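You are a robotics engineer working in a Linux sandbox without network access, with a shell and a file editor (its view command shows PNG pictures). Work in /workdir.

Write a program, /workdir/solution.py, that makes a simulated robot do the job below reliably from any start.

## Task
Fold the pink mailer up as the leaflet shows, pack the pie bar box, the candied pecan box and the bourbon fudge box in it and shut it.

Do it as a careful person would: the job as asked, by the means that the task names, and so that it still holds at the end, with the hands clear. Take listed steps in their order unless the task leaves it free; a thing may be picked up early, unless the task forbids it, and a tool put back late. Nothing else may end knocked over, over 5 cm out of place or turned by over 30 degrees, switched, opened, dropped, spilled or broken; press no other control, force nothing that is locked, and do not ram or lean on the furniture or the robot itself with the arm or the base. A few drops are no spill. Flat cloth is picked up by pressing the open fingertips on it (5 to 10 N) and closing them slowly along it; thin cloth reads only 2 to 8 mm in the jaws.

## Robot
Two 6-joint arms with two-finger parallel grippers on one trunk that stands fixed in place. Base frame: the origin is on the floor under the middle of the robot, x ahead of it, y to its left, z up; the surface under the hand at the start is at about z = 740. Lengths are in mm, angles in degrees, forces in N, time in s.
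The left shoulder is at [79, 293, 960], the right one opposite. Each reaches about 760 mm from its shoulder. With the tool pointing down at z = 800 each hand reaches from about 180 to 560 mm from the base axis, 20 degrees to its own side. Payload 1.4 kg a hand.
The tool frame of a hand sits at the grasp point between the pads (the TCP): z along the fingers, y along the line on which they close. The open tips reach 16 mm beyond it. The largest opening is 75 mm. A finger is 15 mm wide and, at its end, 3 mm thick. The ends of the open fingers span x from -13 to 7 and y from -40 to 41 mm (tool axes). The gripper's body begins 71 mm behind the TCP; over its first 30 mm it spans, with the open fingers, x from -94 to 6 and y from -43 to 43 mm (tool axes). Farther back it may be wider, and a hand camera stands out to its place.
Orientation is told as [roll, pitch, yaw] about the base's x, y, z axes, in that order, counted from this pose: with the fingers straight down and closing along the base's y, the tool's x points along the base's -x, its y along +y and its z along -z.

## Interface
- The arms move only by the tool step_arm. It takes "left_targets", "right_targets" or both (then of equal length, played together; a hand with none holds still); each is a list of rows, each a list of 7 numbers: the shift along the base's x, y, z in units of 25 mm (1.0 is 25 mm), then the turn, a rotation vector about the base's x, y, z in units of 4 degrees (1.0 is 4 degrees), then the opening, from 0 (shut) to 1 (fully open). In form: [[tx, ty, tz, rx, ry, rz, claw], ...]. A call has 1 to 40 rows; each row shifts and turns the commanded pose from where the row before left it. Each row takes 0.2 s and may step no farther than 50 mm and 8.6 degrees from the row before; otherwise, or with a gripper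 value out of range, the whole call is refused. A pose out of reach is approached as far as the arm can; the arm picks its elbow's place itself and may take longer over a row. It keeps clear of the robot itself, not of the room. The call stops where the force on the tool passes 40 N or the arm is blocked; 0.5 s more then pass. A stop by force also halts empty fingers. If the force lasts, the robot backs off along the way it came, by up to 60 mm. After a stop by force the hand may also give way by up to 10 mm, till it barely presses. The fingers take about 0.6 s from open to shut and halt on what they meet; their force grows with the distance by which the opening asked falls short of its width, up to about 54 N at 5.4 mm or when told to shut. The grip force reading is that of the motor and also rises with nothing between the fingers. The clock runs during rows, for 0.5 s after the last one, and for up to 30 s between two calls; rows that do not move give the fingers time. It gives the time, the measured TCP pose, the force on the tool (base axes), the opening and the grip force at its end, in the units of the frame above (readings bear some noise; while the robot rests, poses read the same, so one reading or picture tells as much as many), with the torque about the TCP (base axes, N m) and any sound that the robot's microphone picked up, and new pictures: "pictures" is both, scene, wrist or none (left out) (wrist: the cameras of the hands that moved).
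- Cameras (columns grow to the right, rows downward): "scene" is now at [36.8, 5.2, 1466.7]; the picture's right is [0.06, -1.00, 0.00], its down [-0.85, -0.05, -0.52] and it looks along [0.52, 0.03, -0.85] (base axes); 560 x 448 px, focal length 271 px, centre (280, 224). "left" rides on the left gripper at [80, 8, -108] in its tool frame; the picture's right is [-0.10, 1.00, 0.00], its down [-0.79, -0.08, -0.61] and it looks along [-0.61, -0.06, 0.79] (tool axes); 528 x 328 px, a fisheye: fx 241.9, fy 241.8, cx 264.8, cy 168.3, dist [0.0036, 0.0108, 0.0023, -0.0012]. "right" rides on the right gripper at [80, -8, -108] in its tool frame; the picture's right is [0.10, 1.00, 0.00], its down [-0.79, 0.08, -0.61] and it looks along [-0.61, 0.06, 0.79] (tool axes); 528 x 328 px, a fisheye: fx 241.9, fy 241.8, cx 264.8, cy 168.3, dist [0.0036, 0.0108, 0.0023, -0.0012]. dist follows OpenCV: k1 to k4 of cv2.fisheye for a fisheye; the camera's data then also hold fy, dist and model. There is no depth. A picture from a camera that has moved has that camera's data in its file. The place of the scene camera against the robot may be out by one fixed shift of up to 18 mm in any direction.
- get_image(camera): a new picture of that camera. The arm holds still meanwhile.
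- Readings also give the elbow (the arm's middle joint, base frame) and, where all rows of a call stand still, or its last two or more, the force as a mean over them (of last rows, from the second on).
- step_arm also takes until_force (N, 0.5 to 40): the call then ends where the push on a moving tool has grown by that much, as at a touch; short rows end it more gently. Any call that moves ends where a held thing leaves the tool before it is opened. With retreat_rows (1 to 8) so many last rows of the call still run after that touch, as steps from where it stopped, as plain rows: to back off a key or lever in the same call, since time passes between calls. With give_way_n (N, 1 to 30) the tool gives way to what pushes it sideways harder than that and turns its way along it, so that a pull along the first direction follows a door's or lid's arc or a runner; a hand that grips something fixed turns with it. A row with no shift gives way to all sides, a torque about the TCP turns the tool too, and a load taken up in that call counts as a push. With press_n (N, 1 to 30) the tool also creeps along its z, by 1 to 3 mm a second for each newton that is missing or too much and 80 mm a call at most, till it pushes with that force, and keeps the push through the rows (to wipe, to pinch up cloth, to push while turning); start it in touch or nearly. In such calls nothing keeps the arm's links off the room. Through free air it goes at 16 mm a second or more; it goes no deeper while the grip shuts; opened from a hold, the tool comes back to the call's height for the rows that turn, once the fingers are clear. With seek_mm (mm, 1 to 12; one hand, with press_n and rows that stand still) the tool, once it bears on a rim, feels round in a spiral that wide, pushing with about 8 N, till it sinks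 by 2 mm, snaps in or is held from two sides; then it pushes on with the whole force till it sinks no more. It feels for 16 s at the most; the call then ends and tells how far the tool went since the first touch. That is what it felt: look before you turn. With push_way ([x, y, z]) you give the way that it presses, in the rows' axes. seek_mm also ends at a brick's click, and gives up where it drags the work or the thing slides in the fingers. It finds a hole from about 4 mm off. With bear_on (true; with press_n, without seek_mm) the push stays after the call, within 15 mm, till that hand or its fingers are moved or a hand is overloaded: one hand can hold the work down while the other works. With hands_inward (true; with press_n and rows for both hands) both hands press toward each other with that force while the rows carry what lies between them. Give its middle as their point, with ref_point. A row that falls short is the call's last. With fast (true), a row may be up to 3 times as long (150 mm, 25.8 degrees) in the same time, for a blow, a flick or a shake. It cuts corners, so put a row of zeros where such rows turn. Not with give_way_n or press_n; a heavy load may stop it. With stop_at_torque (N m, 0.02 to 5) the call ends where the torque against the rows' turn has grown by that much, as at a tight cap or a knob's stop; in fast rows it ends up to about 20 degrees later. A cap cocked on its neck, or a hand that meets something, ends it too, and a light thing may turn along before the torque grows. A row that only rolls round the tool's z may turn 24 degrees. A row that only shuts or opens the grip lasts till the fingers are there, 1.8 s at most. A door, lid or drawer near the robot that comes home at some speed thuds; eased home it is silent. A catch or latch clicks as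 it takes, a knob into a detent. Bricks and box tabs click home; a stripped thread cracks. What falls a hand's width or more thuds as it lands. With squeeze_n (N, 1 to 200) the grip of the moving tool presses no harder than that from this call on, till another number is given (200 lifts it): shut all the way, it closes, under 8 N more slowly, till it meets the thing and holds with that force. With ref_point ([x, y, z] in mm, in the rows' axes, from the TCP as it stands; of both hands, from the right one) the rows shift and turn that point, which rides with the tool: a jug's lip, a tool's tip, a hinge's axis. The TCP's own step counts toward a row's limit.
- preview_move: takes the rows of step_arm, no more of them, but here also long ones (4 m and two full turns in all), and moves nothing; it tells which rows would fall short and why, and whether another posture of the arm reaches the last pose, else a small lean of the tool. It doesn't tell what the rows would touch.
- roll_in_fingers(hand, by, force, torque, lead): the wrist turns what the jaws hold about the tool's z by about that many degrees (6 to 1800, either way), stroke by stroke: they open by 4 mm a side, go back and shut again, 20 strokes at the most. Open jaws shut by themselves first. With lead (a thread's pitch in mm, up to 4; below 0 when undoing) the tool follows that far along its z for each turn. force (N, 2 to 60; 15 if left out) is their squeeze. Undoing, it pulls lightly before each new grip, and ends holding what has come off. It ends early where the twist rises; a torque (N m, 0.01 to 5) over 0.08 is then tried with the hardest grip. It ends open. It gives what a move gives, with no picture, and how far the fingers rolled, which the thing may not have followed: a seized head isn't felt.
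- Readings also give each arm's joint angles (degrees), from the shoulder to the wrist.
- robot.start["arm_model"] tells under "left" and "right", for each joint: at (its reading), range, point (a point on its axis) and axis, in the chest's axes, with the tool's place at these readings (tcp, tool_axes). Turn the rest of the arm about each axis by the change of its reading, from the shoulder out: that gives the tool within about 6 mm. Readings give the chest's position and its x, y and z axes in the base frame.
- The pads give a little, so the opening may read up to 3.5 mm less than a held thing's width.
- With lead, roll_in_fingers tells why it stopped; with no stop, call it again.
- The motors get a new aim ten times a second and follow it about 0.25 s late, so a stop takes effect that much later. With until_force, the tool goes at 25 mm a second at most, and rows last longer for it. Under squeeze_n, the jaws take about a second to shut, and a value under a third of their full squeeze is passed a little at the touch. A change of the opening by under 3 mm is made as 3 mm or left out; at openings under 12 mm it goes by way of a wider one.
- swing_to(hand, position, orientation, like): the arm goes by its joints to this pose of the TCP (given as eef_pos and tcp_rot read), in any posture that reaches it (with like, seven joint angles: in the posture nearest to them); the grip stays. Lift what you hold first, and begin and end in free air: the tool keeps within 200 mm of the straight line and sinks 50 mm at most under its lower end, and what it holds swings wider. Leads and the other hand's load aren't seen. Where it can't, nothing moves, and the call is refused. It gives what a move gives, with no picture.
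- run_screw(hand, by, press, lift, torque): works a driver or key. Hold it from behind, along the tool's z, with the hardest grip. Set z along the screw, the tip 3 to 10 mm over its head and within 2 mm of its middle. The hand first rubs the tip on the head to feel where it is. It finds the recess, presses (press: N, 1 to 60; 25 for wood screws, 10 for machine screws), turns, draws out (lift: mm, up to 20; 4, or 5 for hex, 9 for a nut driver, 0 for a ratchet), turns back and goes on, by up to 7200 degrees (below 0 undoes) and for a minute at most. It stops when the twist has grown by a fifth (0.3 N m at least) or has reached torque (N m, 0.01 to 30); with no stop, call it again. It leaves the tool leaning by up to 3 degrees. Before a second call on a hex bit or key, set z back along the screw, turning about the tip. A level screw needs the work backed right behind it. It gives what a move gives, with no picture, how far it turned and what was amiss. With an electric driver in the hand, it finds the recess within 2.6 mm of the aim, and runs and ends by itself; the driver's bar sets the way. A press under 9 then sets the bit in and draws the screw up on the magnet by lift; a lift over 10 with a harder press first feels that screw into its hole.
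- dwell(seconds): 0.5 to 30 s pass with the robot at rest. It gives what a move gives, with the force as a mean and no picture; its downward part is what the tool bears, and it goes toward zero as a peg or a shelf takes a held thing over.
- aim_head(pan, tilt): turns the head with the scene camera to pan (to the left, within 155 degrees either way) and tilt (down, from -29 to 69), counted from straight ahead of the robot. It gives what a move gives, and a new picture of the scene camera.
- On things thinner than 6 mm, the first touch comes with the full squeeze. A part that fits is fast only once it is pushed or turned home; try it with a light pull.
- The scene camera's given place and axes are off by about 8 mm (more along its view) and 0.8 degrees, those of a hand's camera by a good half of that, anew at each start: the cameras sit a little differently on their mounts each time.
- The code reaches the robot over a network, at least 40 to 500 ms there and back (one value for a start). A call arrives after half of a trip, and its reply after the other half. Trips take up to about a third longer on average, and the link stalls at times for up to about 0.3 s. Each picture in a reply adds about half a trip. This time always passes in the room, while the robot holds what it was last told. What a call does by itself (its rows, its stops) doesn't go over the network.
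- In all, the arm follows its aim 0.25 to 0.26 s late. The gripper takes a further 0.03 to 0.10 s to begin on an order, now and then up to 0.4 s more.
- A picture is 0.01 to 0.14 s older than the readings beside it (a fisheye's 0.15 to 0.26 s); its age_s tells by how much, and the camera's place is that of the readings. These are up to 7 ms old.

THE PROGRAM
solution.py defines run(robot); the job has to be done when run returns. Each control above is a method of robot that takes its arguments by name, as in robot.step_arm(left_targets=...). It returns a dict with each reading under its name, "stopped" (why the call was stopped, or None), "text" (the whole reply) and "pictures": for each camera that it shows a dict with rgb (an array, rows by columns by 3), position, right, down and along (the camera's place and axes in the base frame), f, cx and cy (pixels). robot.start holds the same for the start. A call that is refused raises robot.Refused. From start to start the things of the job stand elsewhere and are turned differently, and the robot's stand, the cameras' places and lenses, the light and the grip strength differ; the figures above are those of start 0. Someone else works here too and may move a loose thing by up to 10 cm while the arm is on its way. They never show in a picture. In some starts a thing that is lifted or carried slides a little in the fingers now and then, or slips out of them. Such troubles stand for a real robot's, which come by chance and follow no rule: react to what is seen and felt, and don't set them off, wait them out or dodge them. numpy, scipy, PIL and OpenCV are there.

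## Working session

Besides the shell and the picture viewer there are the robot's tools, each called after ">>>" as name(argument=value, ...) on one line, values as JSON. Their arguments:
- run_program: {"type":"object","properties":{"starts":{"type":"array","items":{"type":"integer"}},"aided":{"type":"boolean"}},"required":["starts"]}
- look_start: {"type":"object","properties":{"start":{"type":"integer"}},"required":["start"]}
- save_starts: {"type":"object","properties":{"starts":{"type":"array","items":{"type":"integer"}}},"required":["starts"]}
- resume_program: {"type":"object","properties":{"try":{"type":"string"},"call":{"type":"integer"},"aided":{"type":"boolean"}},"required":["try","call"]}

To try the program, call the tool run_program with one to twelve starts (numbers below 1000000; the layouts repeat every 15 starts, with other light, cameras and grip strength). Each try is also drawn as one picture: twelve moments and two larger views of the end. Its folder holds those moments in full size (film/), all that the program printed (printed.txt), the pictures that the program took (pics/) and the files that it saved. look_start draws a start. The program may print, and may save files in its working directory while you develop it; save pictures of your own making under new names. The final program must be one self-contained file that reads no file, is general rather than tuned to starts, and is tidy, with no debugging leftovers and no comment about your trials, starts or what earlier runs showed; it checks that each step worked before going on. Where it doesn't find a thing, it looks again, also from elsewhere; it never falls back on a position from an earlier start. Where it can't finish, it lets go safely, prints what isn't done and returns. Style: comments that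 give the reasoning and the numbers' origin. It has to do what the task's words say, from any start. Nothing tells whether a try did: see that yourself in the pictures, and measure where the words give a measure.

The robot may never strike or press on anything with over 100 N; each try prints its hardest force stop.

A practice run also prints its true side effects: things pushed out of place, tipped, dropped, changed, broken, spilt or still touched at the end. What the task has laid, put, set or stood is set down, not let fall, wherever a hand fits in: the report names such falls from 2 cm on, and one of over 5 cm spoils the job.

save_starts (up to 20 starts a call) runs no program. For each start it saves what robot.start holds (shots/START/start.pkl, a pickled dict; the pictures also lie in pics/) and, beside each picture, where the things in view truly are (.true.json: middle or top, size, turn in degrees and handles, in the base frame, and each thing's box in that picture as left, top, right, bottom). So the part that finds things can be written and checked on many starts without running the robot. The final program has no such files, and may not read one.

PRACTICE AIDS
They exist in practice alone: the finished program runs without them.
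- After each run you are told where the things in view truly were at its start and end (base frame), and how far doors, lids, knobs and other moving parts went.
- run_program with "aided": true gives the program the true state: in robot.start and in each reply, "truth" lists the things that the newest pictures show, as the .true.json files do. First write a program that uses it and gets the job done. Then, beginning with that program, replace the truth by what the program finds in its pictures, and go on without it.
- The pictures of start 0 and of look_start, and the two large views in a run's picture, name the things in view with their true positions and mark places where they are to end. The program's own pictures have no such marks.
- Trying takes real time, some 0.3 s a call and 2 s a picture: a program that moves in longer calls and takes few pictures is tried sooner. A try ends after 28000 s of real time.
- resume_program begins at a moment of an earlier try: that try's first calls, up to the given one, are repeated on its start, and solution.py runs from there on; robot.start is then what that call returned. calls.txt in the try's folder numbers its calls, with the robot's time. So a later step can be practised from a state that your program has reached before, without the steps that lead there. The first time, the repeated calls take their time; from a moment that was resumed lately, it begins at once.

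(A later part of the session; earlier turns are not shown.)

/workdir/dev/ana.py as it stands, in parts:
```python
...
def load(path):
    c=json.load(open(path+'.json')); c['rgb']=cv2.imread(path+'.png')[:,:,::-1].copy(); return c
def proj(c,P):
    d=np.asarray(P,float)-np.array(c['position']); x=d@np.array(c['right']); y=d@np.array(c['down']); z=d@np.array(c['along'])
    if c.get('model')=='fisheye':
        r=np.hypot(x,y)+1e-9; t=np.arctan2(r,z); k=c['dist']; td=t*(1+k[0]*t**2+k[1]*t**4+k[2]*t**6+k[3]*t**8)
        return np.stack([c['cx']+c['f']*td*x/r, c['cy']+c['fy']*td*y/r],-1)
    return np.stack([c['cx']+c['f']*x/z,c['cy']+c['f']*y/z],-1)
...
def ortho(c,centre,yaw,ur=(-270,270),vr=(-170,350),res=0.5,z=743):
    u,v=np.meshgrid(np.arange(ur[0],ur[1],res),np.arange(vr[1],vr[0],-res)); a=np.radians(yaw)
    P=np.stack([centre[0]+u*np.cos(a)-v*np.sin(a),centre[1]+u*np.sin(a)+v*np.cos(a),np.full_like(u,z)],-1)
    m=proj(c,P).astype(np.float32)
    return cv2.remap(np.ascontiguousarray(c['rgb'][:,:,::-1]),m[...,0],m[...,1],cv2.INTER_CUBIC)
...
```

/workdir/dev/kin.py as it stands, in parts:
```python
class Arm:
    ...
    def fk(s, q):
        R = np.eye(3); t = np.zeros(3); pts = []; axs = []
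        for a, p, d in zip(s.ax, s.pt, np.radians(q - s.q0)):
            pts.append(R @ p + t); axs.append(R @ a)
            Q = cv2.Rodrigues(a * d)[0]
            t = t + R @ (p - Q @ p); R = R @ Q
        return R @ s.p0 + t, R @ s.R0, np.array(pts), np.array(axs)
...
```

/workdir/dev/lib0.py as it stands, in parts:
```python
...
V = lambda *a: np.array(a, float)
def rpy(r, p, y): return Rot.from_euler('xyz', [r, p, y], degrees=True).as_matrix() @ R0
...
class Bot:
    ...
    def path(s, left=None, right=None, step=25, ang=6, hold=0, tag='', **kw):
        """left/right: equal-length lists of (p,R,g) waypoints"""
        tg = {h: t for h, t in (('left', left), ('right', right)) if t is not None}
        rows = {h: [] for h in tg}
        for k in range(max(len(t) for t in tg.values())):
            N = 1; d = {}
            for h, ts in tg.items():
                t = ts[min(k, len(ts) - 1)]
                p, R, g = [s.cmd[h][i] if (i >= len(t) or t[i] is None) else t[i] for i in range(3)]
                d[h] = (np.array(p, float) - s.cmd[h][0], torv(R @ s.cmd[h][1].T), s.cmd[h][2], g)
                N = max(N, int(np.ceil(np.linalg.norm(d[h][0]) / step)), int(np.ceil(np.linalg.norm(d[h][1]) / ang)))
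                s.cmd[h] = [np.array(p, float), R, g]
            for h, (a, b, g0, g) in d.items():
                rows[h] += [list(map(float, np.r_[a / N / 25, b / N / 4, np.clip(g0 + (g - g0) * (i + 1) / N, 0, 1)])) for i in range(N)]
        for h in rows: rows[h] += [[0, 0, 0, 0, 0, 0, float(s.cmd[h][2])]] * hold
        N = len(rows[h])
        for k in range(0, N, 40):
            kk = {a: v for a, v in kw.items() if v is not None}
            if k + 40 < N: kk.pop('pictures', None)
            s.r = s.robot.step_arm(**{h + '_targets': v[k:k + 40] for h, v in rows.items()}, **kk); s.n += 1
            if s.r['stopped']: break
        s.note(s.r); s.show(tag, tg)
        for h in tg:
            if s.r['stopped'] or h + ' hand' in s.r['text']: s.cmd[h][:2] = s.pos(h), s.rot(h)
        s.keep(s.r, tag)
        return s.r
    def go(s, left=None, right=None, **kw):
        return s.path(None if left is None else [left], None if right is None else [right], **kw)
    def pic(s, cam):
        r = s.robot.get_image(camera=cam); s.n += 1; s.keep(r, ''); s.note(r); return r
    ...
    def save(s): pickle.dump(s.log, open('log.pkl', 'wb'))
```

```bash
cd /workdir; cat > dev/e6.py <<'E'
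def run(robot):
    b = Bot(robot)
    b.go(left=([300, 400, 950],))
    robot.aim_head(pan=0, tilt=45)
    A = Arm(robot.start, 'right')
    for g in (1, 0):
        for roll in (-100, -55, -10, 35, 80)[::1 if g else -1]:
            q = V(QQ[0], QQ[1], QQ[2], QQ[3], QQ[4], roll)
            q0 = np.array(b.r['right_joint angles'])[A.use]
            b.path(right=[A.fk(q0 + (q - q0) * t)[:2] + (g,) for t in np.linspace(0, 1, 12)[1:]], ang=8, step=40, hold=2)
            b.pic('scene')
    b.save()
E
cat > tmp/t.py <<'E'
exec(open('dev/lib0.py').read()); exec(open('dev/kin.py').read())
st=pickle.load(open('shots/3/start.pkl','rb'));A=Arm(st,'right')
best=[]
rng=np.random.default_rng(0)
for _ in range(20000):
    q=V(rng.uniform(-10,50),rng.uniform(-20,50),rng.uniform(30,120),rng.uniform(-60,70),rng.uniform(15,165),0)
    p,R,_,_=A.fk(q); c=p-R@V(44,0,40); d=c-V(55,0,1485); n=np.linalg.norm(d); d/=n
    if abs(d@R[:,2])<.08 and d@V(.707,0,-.707)>.93: best.append((n,q,p,R[:,2]))
best.sort(key=lambda t:t[0])
for t in best[:6]: print(t)
open('tmp/qq.py','w').write(f'QQ={list(map(float,best[3][1].round()))}\n')
E
python3 tmp/t.py; cat dev/lib0.py dev/kin.py tmp/qq.py dev/e6.py > solution.py
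```

```text
(np.float64(209.3667492613722), array([49.4, -8.1, 86. , -6.1, 47.5,  0. ]), array([ 241.4,   84.1, 1350.8]), array([-0.1,  1. ,  0.2]))
(np.float64(209.92336779883456), array([49.5, -2. , 71. , 30.8, 30.1,  0. ]), array([ 187.5,   70.9, 1297.5]), array([-0.3,  0.9, -0.1]))
(np.float64(217.01871249393648), array([41.2, -2.6, 55.7, 62. , 39. ,  0. ]), array([ 208.4,    1.9, 1302.8]), array([-0.1,  1. , -0.3]))
(np.float64(220.85001253365567), array([ 48.9, -10.3,  80.4,  47.4,  27.4,   0. ]), array([ 143.1,   19.7, 1250.5]), array([-0.4,  0.9, -0.2]))
(np.float64(223.9020325352305), array([ 45.5, -17.6, 102.8, -27.8,  64.8,   0. ]), array([ 283.9,   28.9, 1375.5]), array([0.2, 0.8, 0.5]))
(np.float64(232.69703883603384), array([46.9, -4.1, 77.1, 24.5, 33.2,  0. ]), array([ 214.8,   69.1, 1287.1]), array([-0.2,  1. , -0.1]))
```

```bash
cd /workdir; echo "QQ=[42,2,80,10,42]" > tmp/qq.py; sed -i 's/tilt=45/tilt=42/' dev/e6.py; cat dev/lib0.py dev/kin.py tmp/qq.py dev/e6.py > solution.py
```

```text
(no output)
```

>>> run_program(starts=[3], aided=true)

```text
start 3: the program ran to its end; ended at 43 s after 22 calls; force stops 0; side effects: none; picture: runs/010_start3/film.png
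truly, at the start (base frame, mm): pink mailer middle [358.0, 141.0, 741.0], turned -97.0 degrees; pie bar box middle [598.0, 341.0, 750.0], turned -14.0 degrees; pink mailer inside top [362.0, 141.0, 743.0], turned -97.0 degrees; candied pecan box middle [505.0, 542.0, 750.0], turned -119.0 degrees; bourbon fudge box middle [289.0, -182.0, 750.0], turned 113.0 degrees; pink mailer right front ear middle [249.0, 25.0, 741.0], turned to -0.0 degrees (shut 90.0, open 0.0); pink mailer left front ear middle [279.0, 280.0, 741.0], turned to -0.0 degrees (shut 90.0, open 0.0); pink mailer right outer wall middle [342.0, 7.0, 741.0], turned to 0.0 degrees (shut 90.0, open 0.0); pink mailer right wall top middle [338.0, -27.0, 741.0], turned to 0.0 degrees (shut 90.0, open 0.0); pink mailer left wall top middle [378.0, 310.0, 741.0], turned to 0.0 degrees (shut 90.0, open 0.0); pink mailer left outer wall middle [374.0, 275.0, 741.0], turned to 0.0 degrees (shut 90.0, open 0.0); pink mailer left inner wall middle [382.0, 344.0, 741.0], turned to 0.0 degrees (shut 90.0, open 0.0); pink mailer right inner wall middle [334.0, -61.0, 741.0], turned to 0.0 degrees (shut 90.0, open 0.0); pink mailer front wall middle [263.0, 152.0, 741.0], turned to 0.0 degrees (shut 90.0, open 0.0); pink mailer right back ear middle [437.0, 3.0, 741.0], turned to 0.0 degrees (shut 90.0, open 0.0); pink mailer left back ear middle [467.0, 258.0, 741.0], turned to 0.0 degrees (shut 90.0, open 0.0)
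truly, at the end (base frame, mm): pink mailer middle [358.0, 141.0, 741.0], turned -97.0 degrees; pie bar box middle [598.0, 341.0, 750.0], turned -14.0 degrees; pink mailer inside top [362.0, 141.0, 743.0], turned -97.0 degrees; candied pecan box middle [505.0, 542.0, 750.0], turned -119.0 degrees; bourbon fudge box middle [289.0, -182.0, 750.0], turned 113.0 degrees; pink mailer left inner wall middle [382.0, 344.0, 741.0], turned to 0.0 degrees (shut 90.0, open 0.0); pink mailer left wall top middle [378.0, 310.0, 741.0], turned to 0.0 degrees (shut 90.0, open 0.0); pink mailer left front ear middle [279.0, 280.0, 741.0], turned to -0.0 degrees (shut 90.0, open 0.0); pink mailer left outer wall middle [374.0, 275.0, 741.0], turned to 0.0 degrees (shut 90.0, open 0.0); pink mailer left back ear middle [467.0, 258.0, 741.0], turned to 0.0 degrees (shut 90.0, open 0.0); pink mailer front wall middle [263.0, 152.0, 741.0], turned to 0.0 degrees (shut 90.0, open 0.0); pink mailer back wall middle [453.0, 130.0, 741.0], turned to -0.0 degrees (shut 90.0, open 0.0); pink mailer left lid wing middle [561.0, 234.0, 741.0], turned to 0.0 degrees (shut 90.0, open 0.0); pink mailer lid middle [546.0, 119.0, 741.0], turned to 0.0 degrees (shut 90.0, open 0.0); pink mailer right front ear middle [249.0, 25.0, 741.0], turned to -0.0 degrees (shut 90.0, open 0.0); pink mailer right outer wall middle [342.0, 7.0, 741.0], turned to 0.0 degrees (shut 90.0, open 0.0)
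truly, parts that move: pink mailer right front ear turns from 90 (shut) to 0 (open) degrees: -0 at the start, -0 to -0 on the way, -0 at the end; pink mailer left front ear turns from 90 (shut) to 0 (open) degrees: -0 at the start, -0 to -0 on the way, -0 at the end; pink mailer right outer wall turns from 90 (shut) to 0 (open) degrees: 0 at the start, 0 to 0 on the way, 0 at the end; pink mailer right wall top turns from 90 (shut) to 0 (open) degrees: 0 at the start, 0 to 0 on the way, 0 at the end; pink mailer left wall top turns from 90 (shut) to 0 (open) degrees: 0 at the start, 0 to 0 on the way, 0 at the end; pink mailer left outer wall turns from 90 (shut) to 0 (open) degrees: 0 at the start, 0 to 0 on the way, 0 at the end; pink mailer left inner wall turns from 90 (shut) to 0 (open) degrees: 0 at the start, 0 to 0 on the way, 0 at the end; pink mailer right inner wall turns from 90 (shut) to 0 (open) degrees: 0 at the start, 0 to 0 on the way, 0 at the end
1  l e=[-2.4 -0.2  0.1] F=[-2.5 -2.2 -0.9] M[358, 141, 741],-97,t0 
2  r e=[ 0.8  2.8 -2.6] F=[ 0.6 -0.4 -1.7] M[358, 141, 741],-97,t0 
4  r e=[ 1.3 -0.2 -0.4] F=[ 0.  -0.3  0.3] M[358, 141, 741],-97,t0 
6  r e=[ 1.2  0.5 -0.3] F=[-0.4 -1.   0. ] M[358, 141, 741],-97,t0 
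8  r e=[-0.1  0.1 -2.6] F=[1.5 2.  1.6] M[358, 141, 741],-97,t0 
10  r e=[-0.4  1.  -0.2] F=[-1.4 -0.3 -0.3] M[358, 141, 741],-97,t0 
12  r e=[-0.2  1.2 -0.6] F=[-1.8 -1.7 -2.8] M[358, 141, 741],-97,t0 
14  r e=[-1.6  1.3 -1.5] F=[-0.4  0.2 -0.2] M[358, 141, 741],-97,t0 
16  r e=[-0.7  0.7  0.1] F=[-2.  -1.3 -2.3] M[358, 141, 741],-97,t0 
18  r e=[-0.7  0.5 -1.4] F=[0.8 1.3 1.4] M[358, 141, 741],-97,t0 
20  r e=[-0.8  0.8 -2.5] F=[-0.8 -0.4 -1.8] M[358, 141, 741],-97,t0
```

```bash
cd /workdir; ./m.py 10 1-30s c=4 f=0.85 crop=200,80,460,320
```

```text
(no output)
```

View /workdir/tmp/a.png

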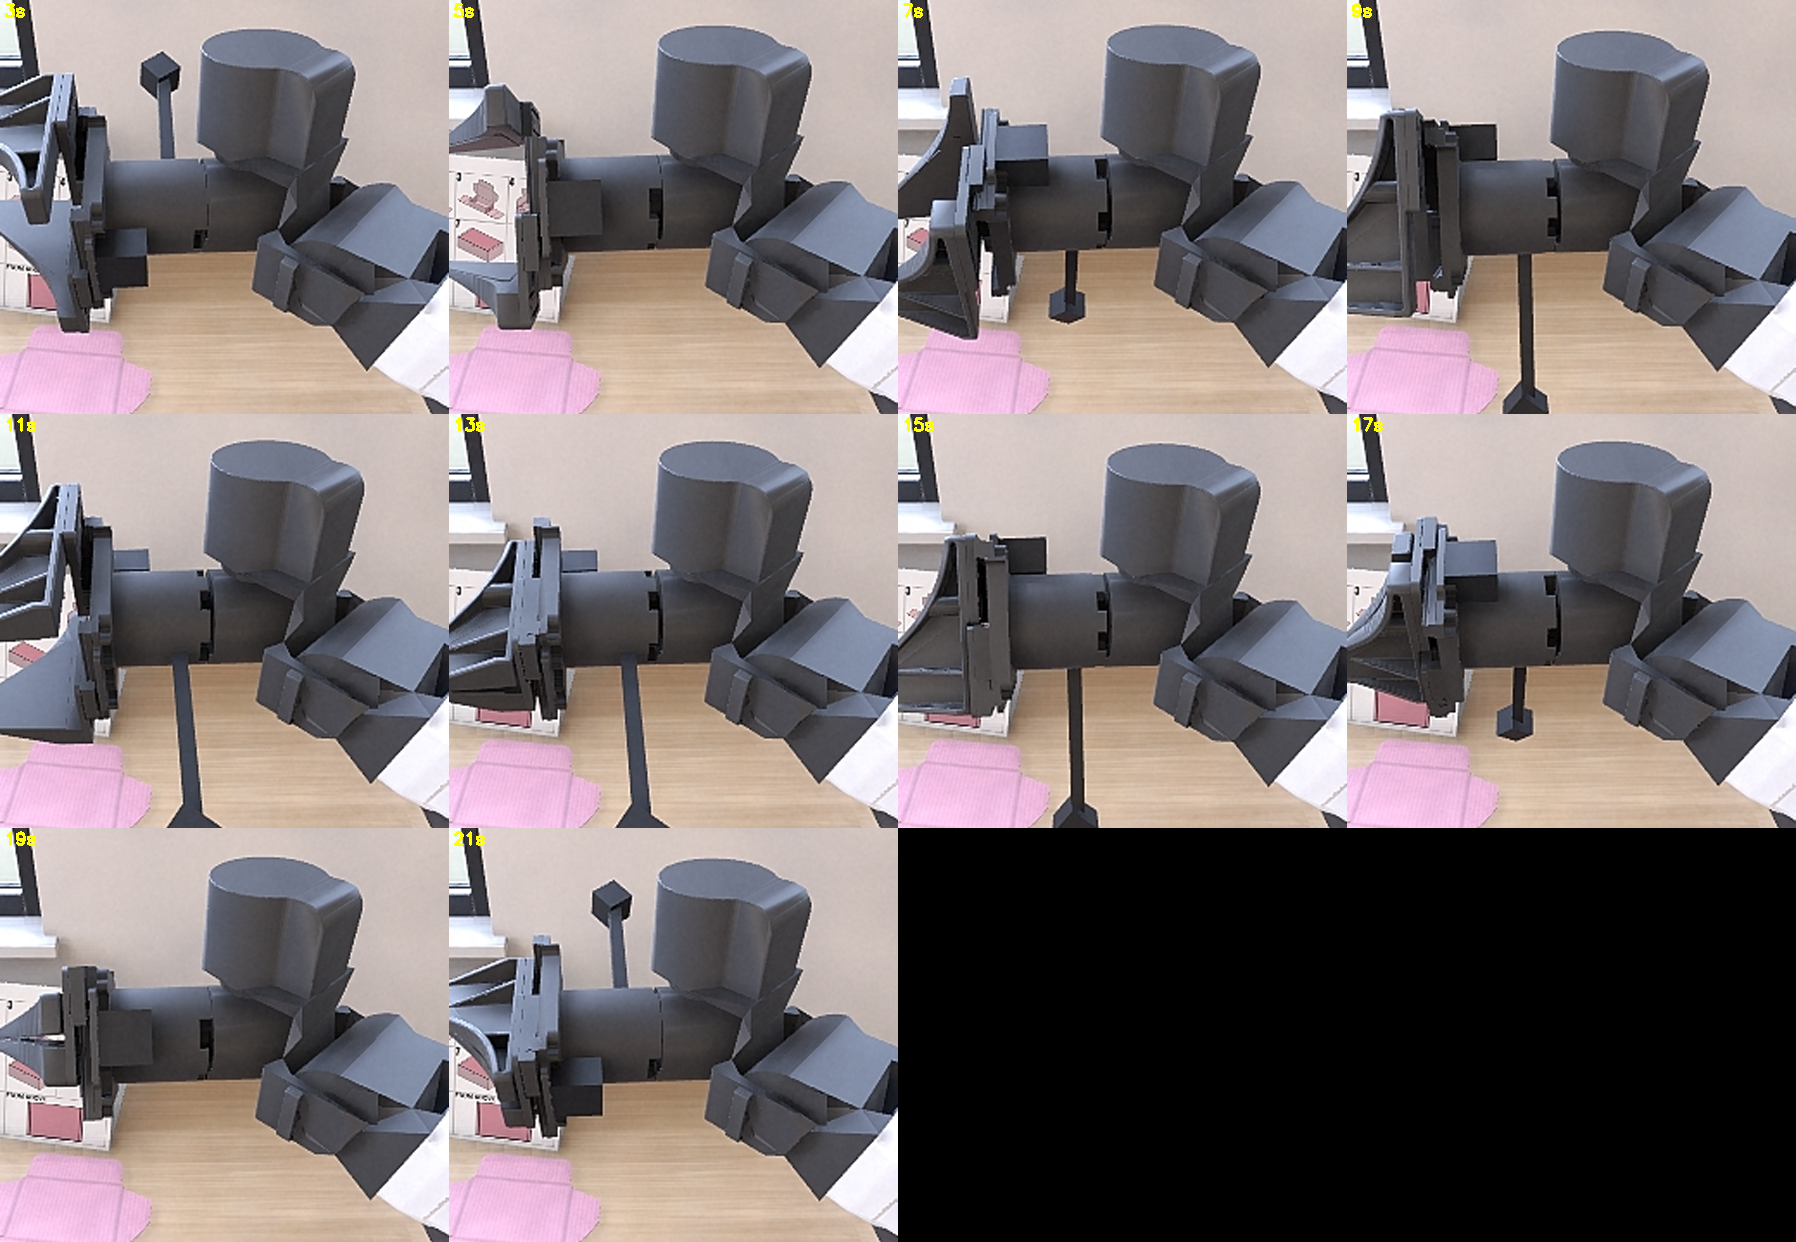

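```bash
cd /workdir; cat > tmp/t.py <<'E'
exec(open('dev/lib0.py').read()); exec(open('dev/ana.py').read())
L={r['n']:r for r in pickle.load(open('runs/010_start3/log.pkl','rb'))}
out=[]
for n,ax in ((15,0),(19,1),(5,1)):
    r=L[n]; c=r['pictures']['scene']; p=np.array(r['right_eef_pos']); R=rpy(*r['right_tcp_rot'])
    print(R.T@(c['position']-p))
    a,z=np.meshgrid(np.arange(-115,115,.4) if ax==0 else np.arange(-80,80,.4),np.arange(-220,40,.4))
    P=p+a[...,None]*R[:,ax]+z[...,None]*R[:,2]
    m=proj(c,P).astype(np.float32); im=cv2.remap(np.ascontiguousarray(c['rgb'][:,:,::-1]),m[...,0],m[...,1],cv2.INTER_CUBIC)
    for t in range(-100,101,20): x=int((t-a[0,0])/.4); cv2.line(im,(x,0),(x,999),(0,255,255) if t==0 else (0,160,0),1); cv2.putText(im,str(t),(x,12),0,.4,(0,0,255))
    for t in range(-200,41,20): y=int((t+220)/.4); cv2.line(im,(0,y),(999,y),(0,255,255) if t==0 else (0,160,0),1); cv2.putText(im,str(t),(0,y),0,.4,(0,0,255))
    out.append(im)
cv2.imwrite('tmp/a.png',np.hstack(out))
E
python3 tmp/t.py
```

```text
Traceback (most recent call last):
  File "/workdir/tmp/t.py", line 5, in <module>
    r=L[n]; c=r['pictures']['scene']; p=np.array(r['right_eef_pos']); R=rpy(*r['right_tcp_rot'])
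                                                 ~^^^^^^^^^^^^^^^^^
KeyError: 'right_eef_pos'
```

View /workdir/tmp/a.png

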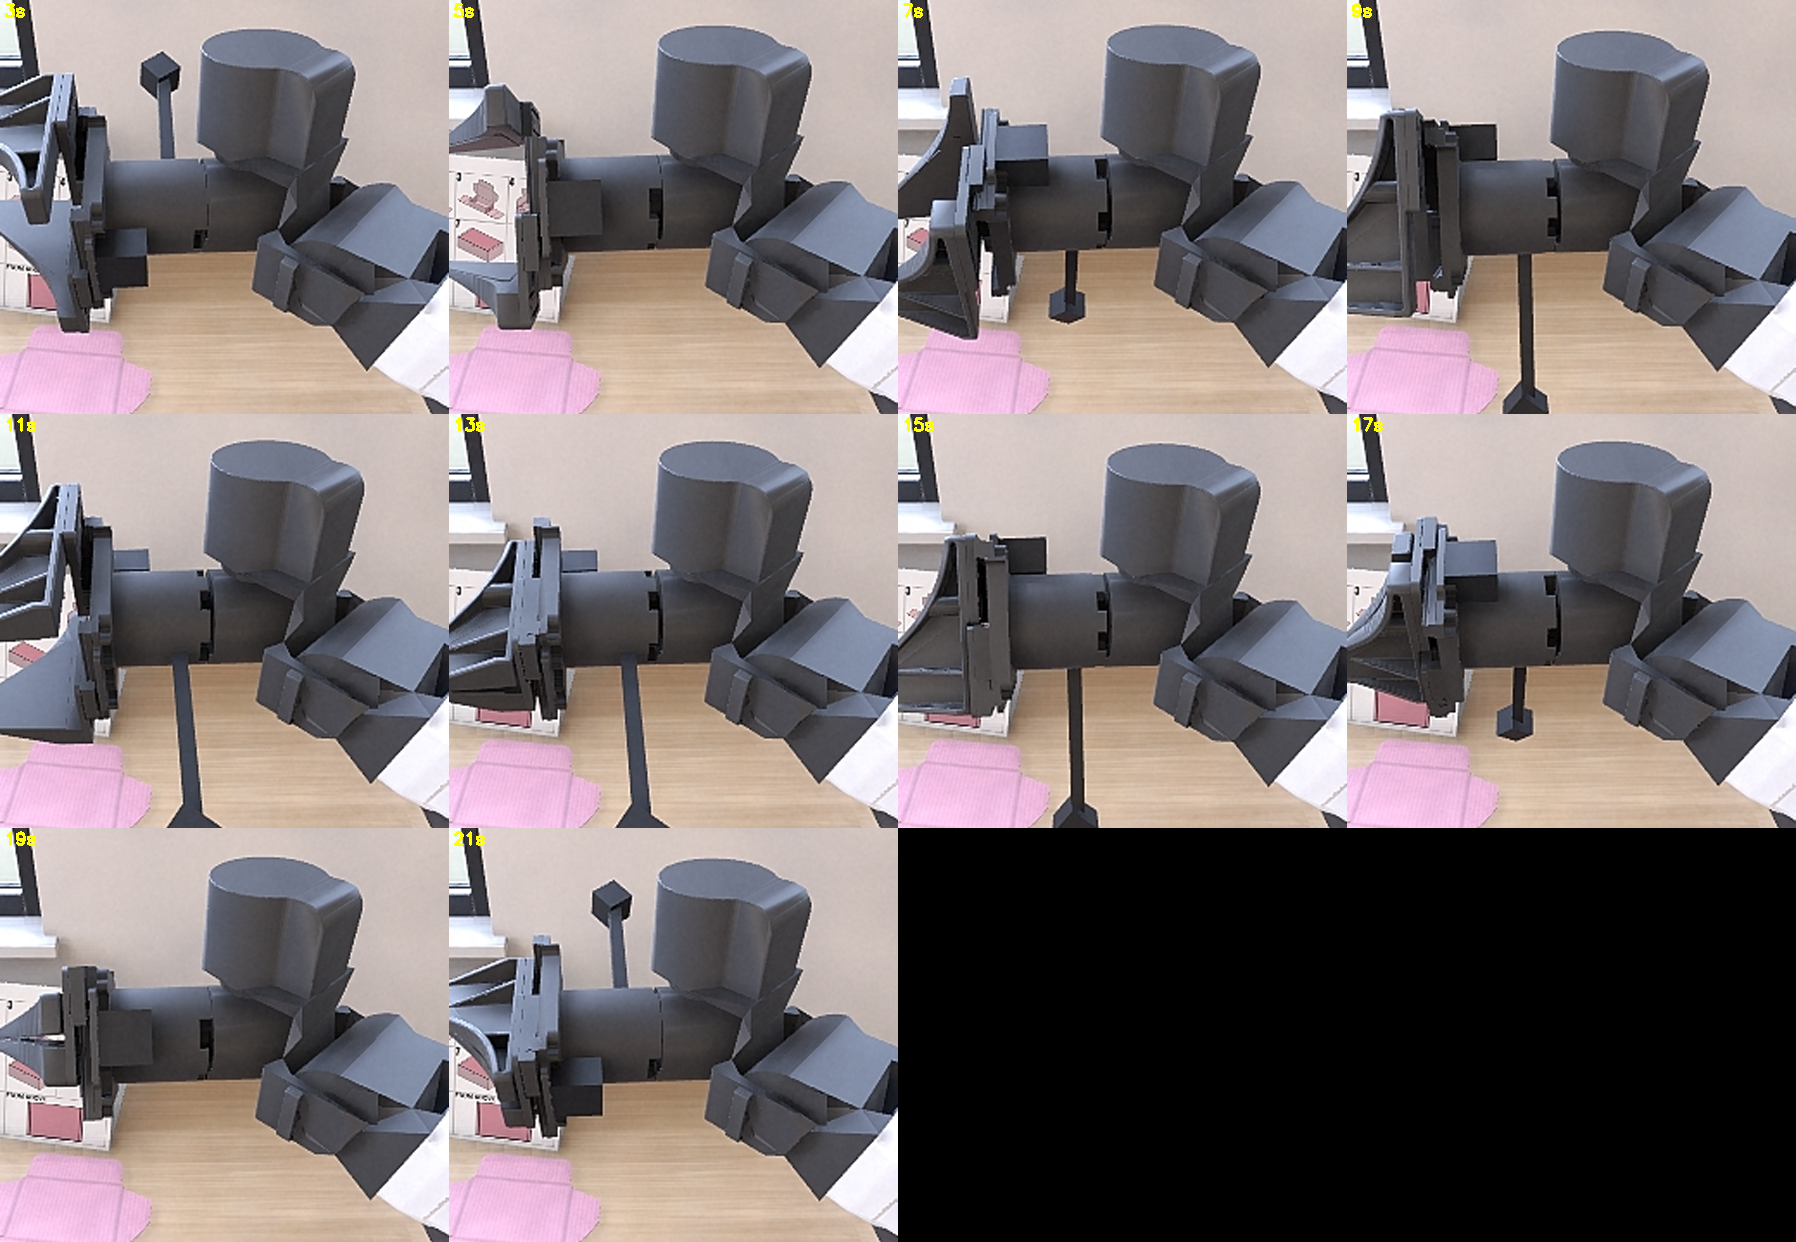

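```bash
cd /workdir; sed -i "s/r=L\[n\]; c=r\['pictures'\]\['scene'\]/r=L[n-1]; c=L[n]['pictures']['scene']/" tmp/t.py; python3 tmp/t.py
```

```text
[-40.5 310.5 -96.6]
[-354.7    6.2  -96. ]
[-355.3    2.9  -97. ]
```

View /workdir/tmp/a.png

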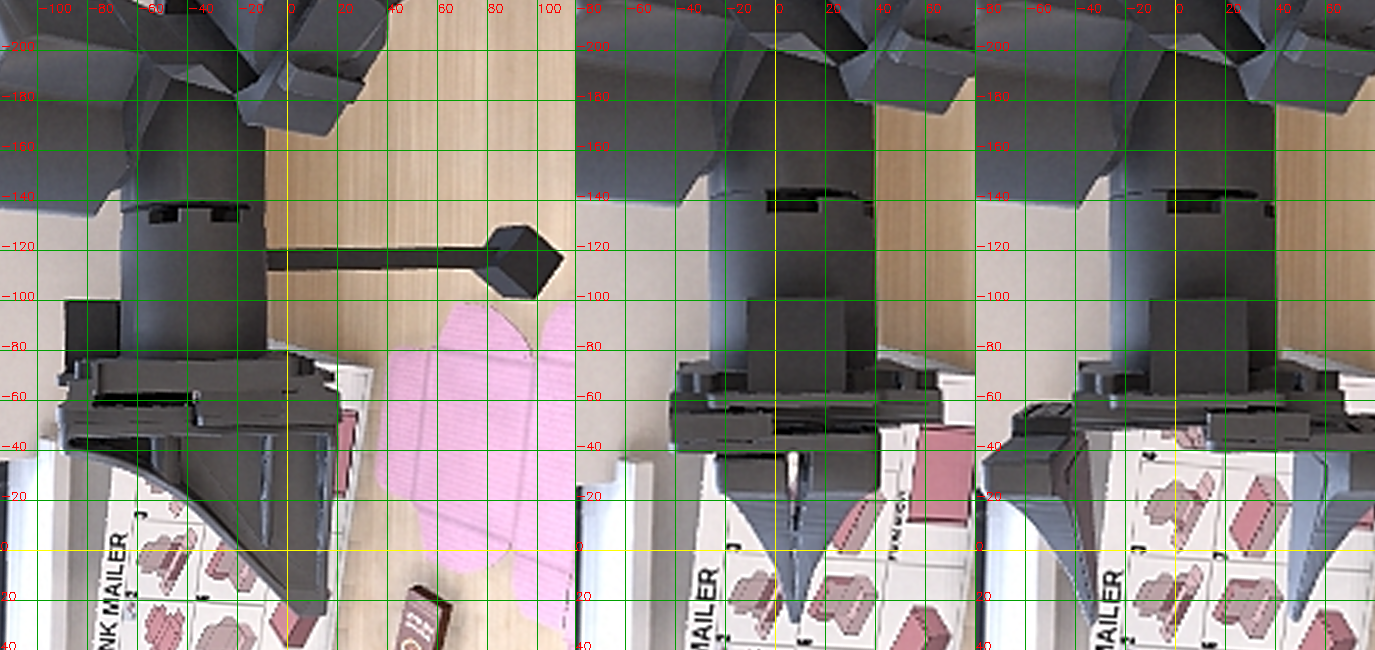

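```bash
cd /workdir
cat > tmp/t.py <<'E'
exec(open('dev/ana.py').read())
out=[]
for i in range(15):
    c=load(f'shots/{i}/pics/000_scene')
    im=ortho(c,[0,0],-90,ur=(-700,700),vr=(100,1000),res=4,z=740)
    for x in range(200,1000,100): cv2.line(im,(0,(1000-x)//4),(400,(1000-x)//4),(0,255,0) if x in(300,800) else (200,0,0),1)
    cv2.line(im,(175,0),(175,300),(200,0,0),1)
    cv2.putText(im,str(i),(2,14),0,.6,(0,0,255),2); out.append(im)
out.append(out[0]*0)
cv2.imwrite('tmp/a.png',np.vstack([np.hstack(out[k*4:k*4+4]) for k in range(4)]))
E
python3 tmp/t.py
```

```text
(no output)
```

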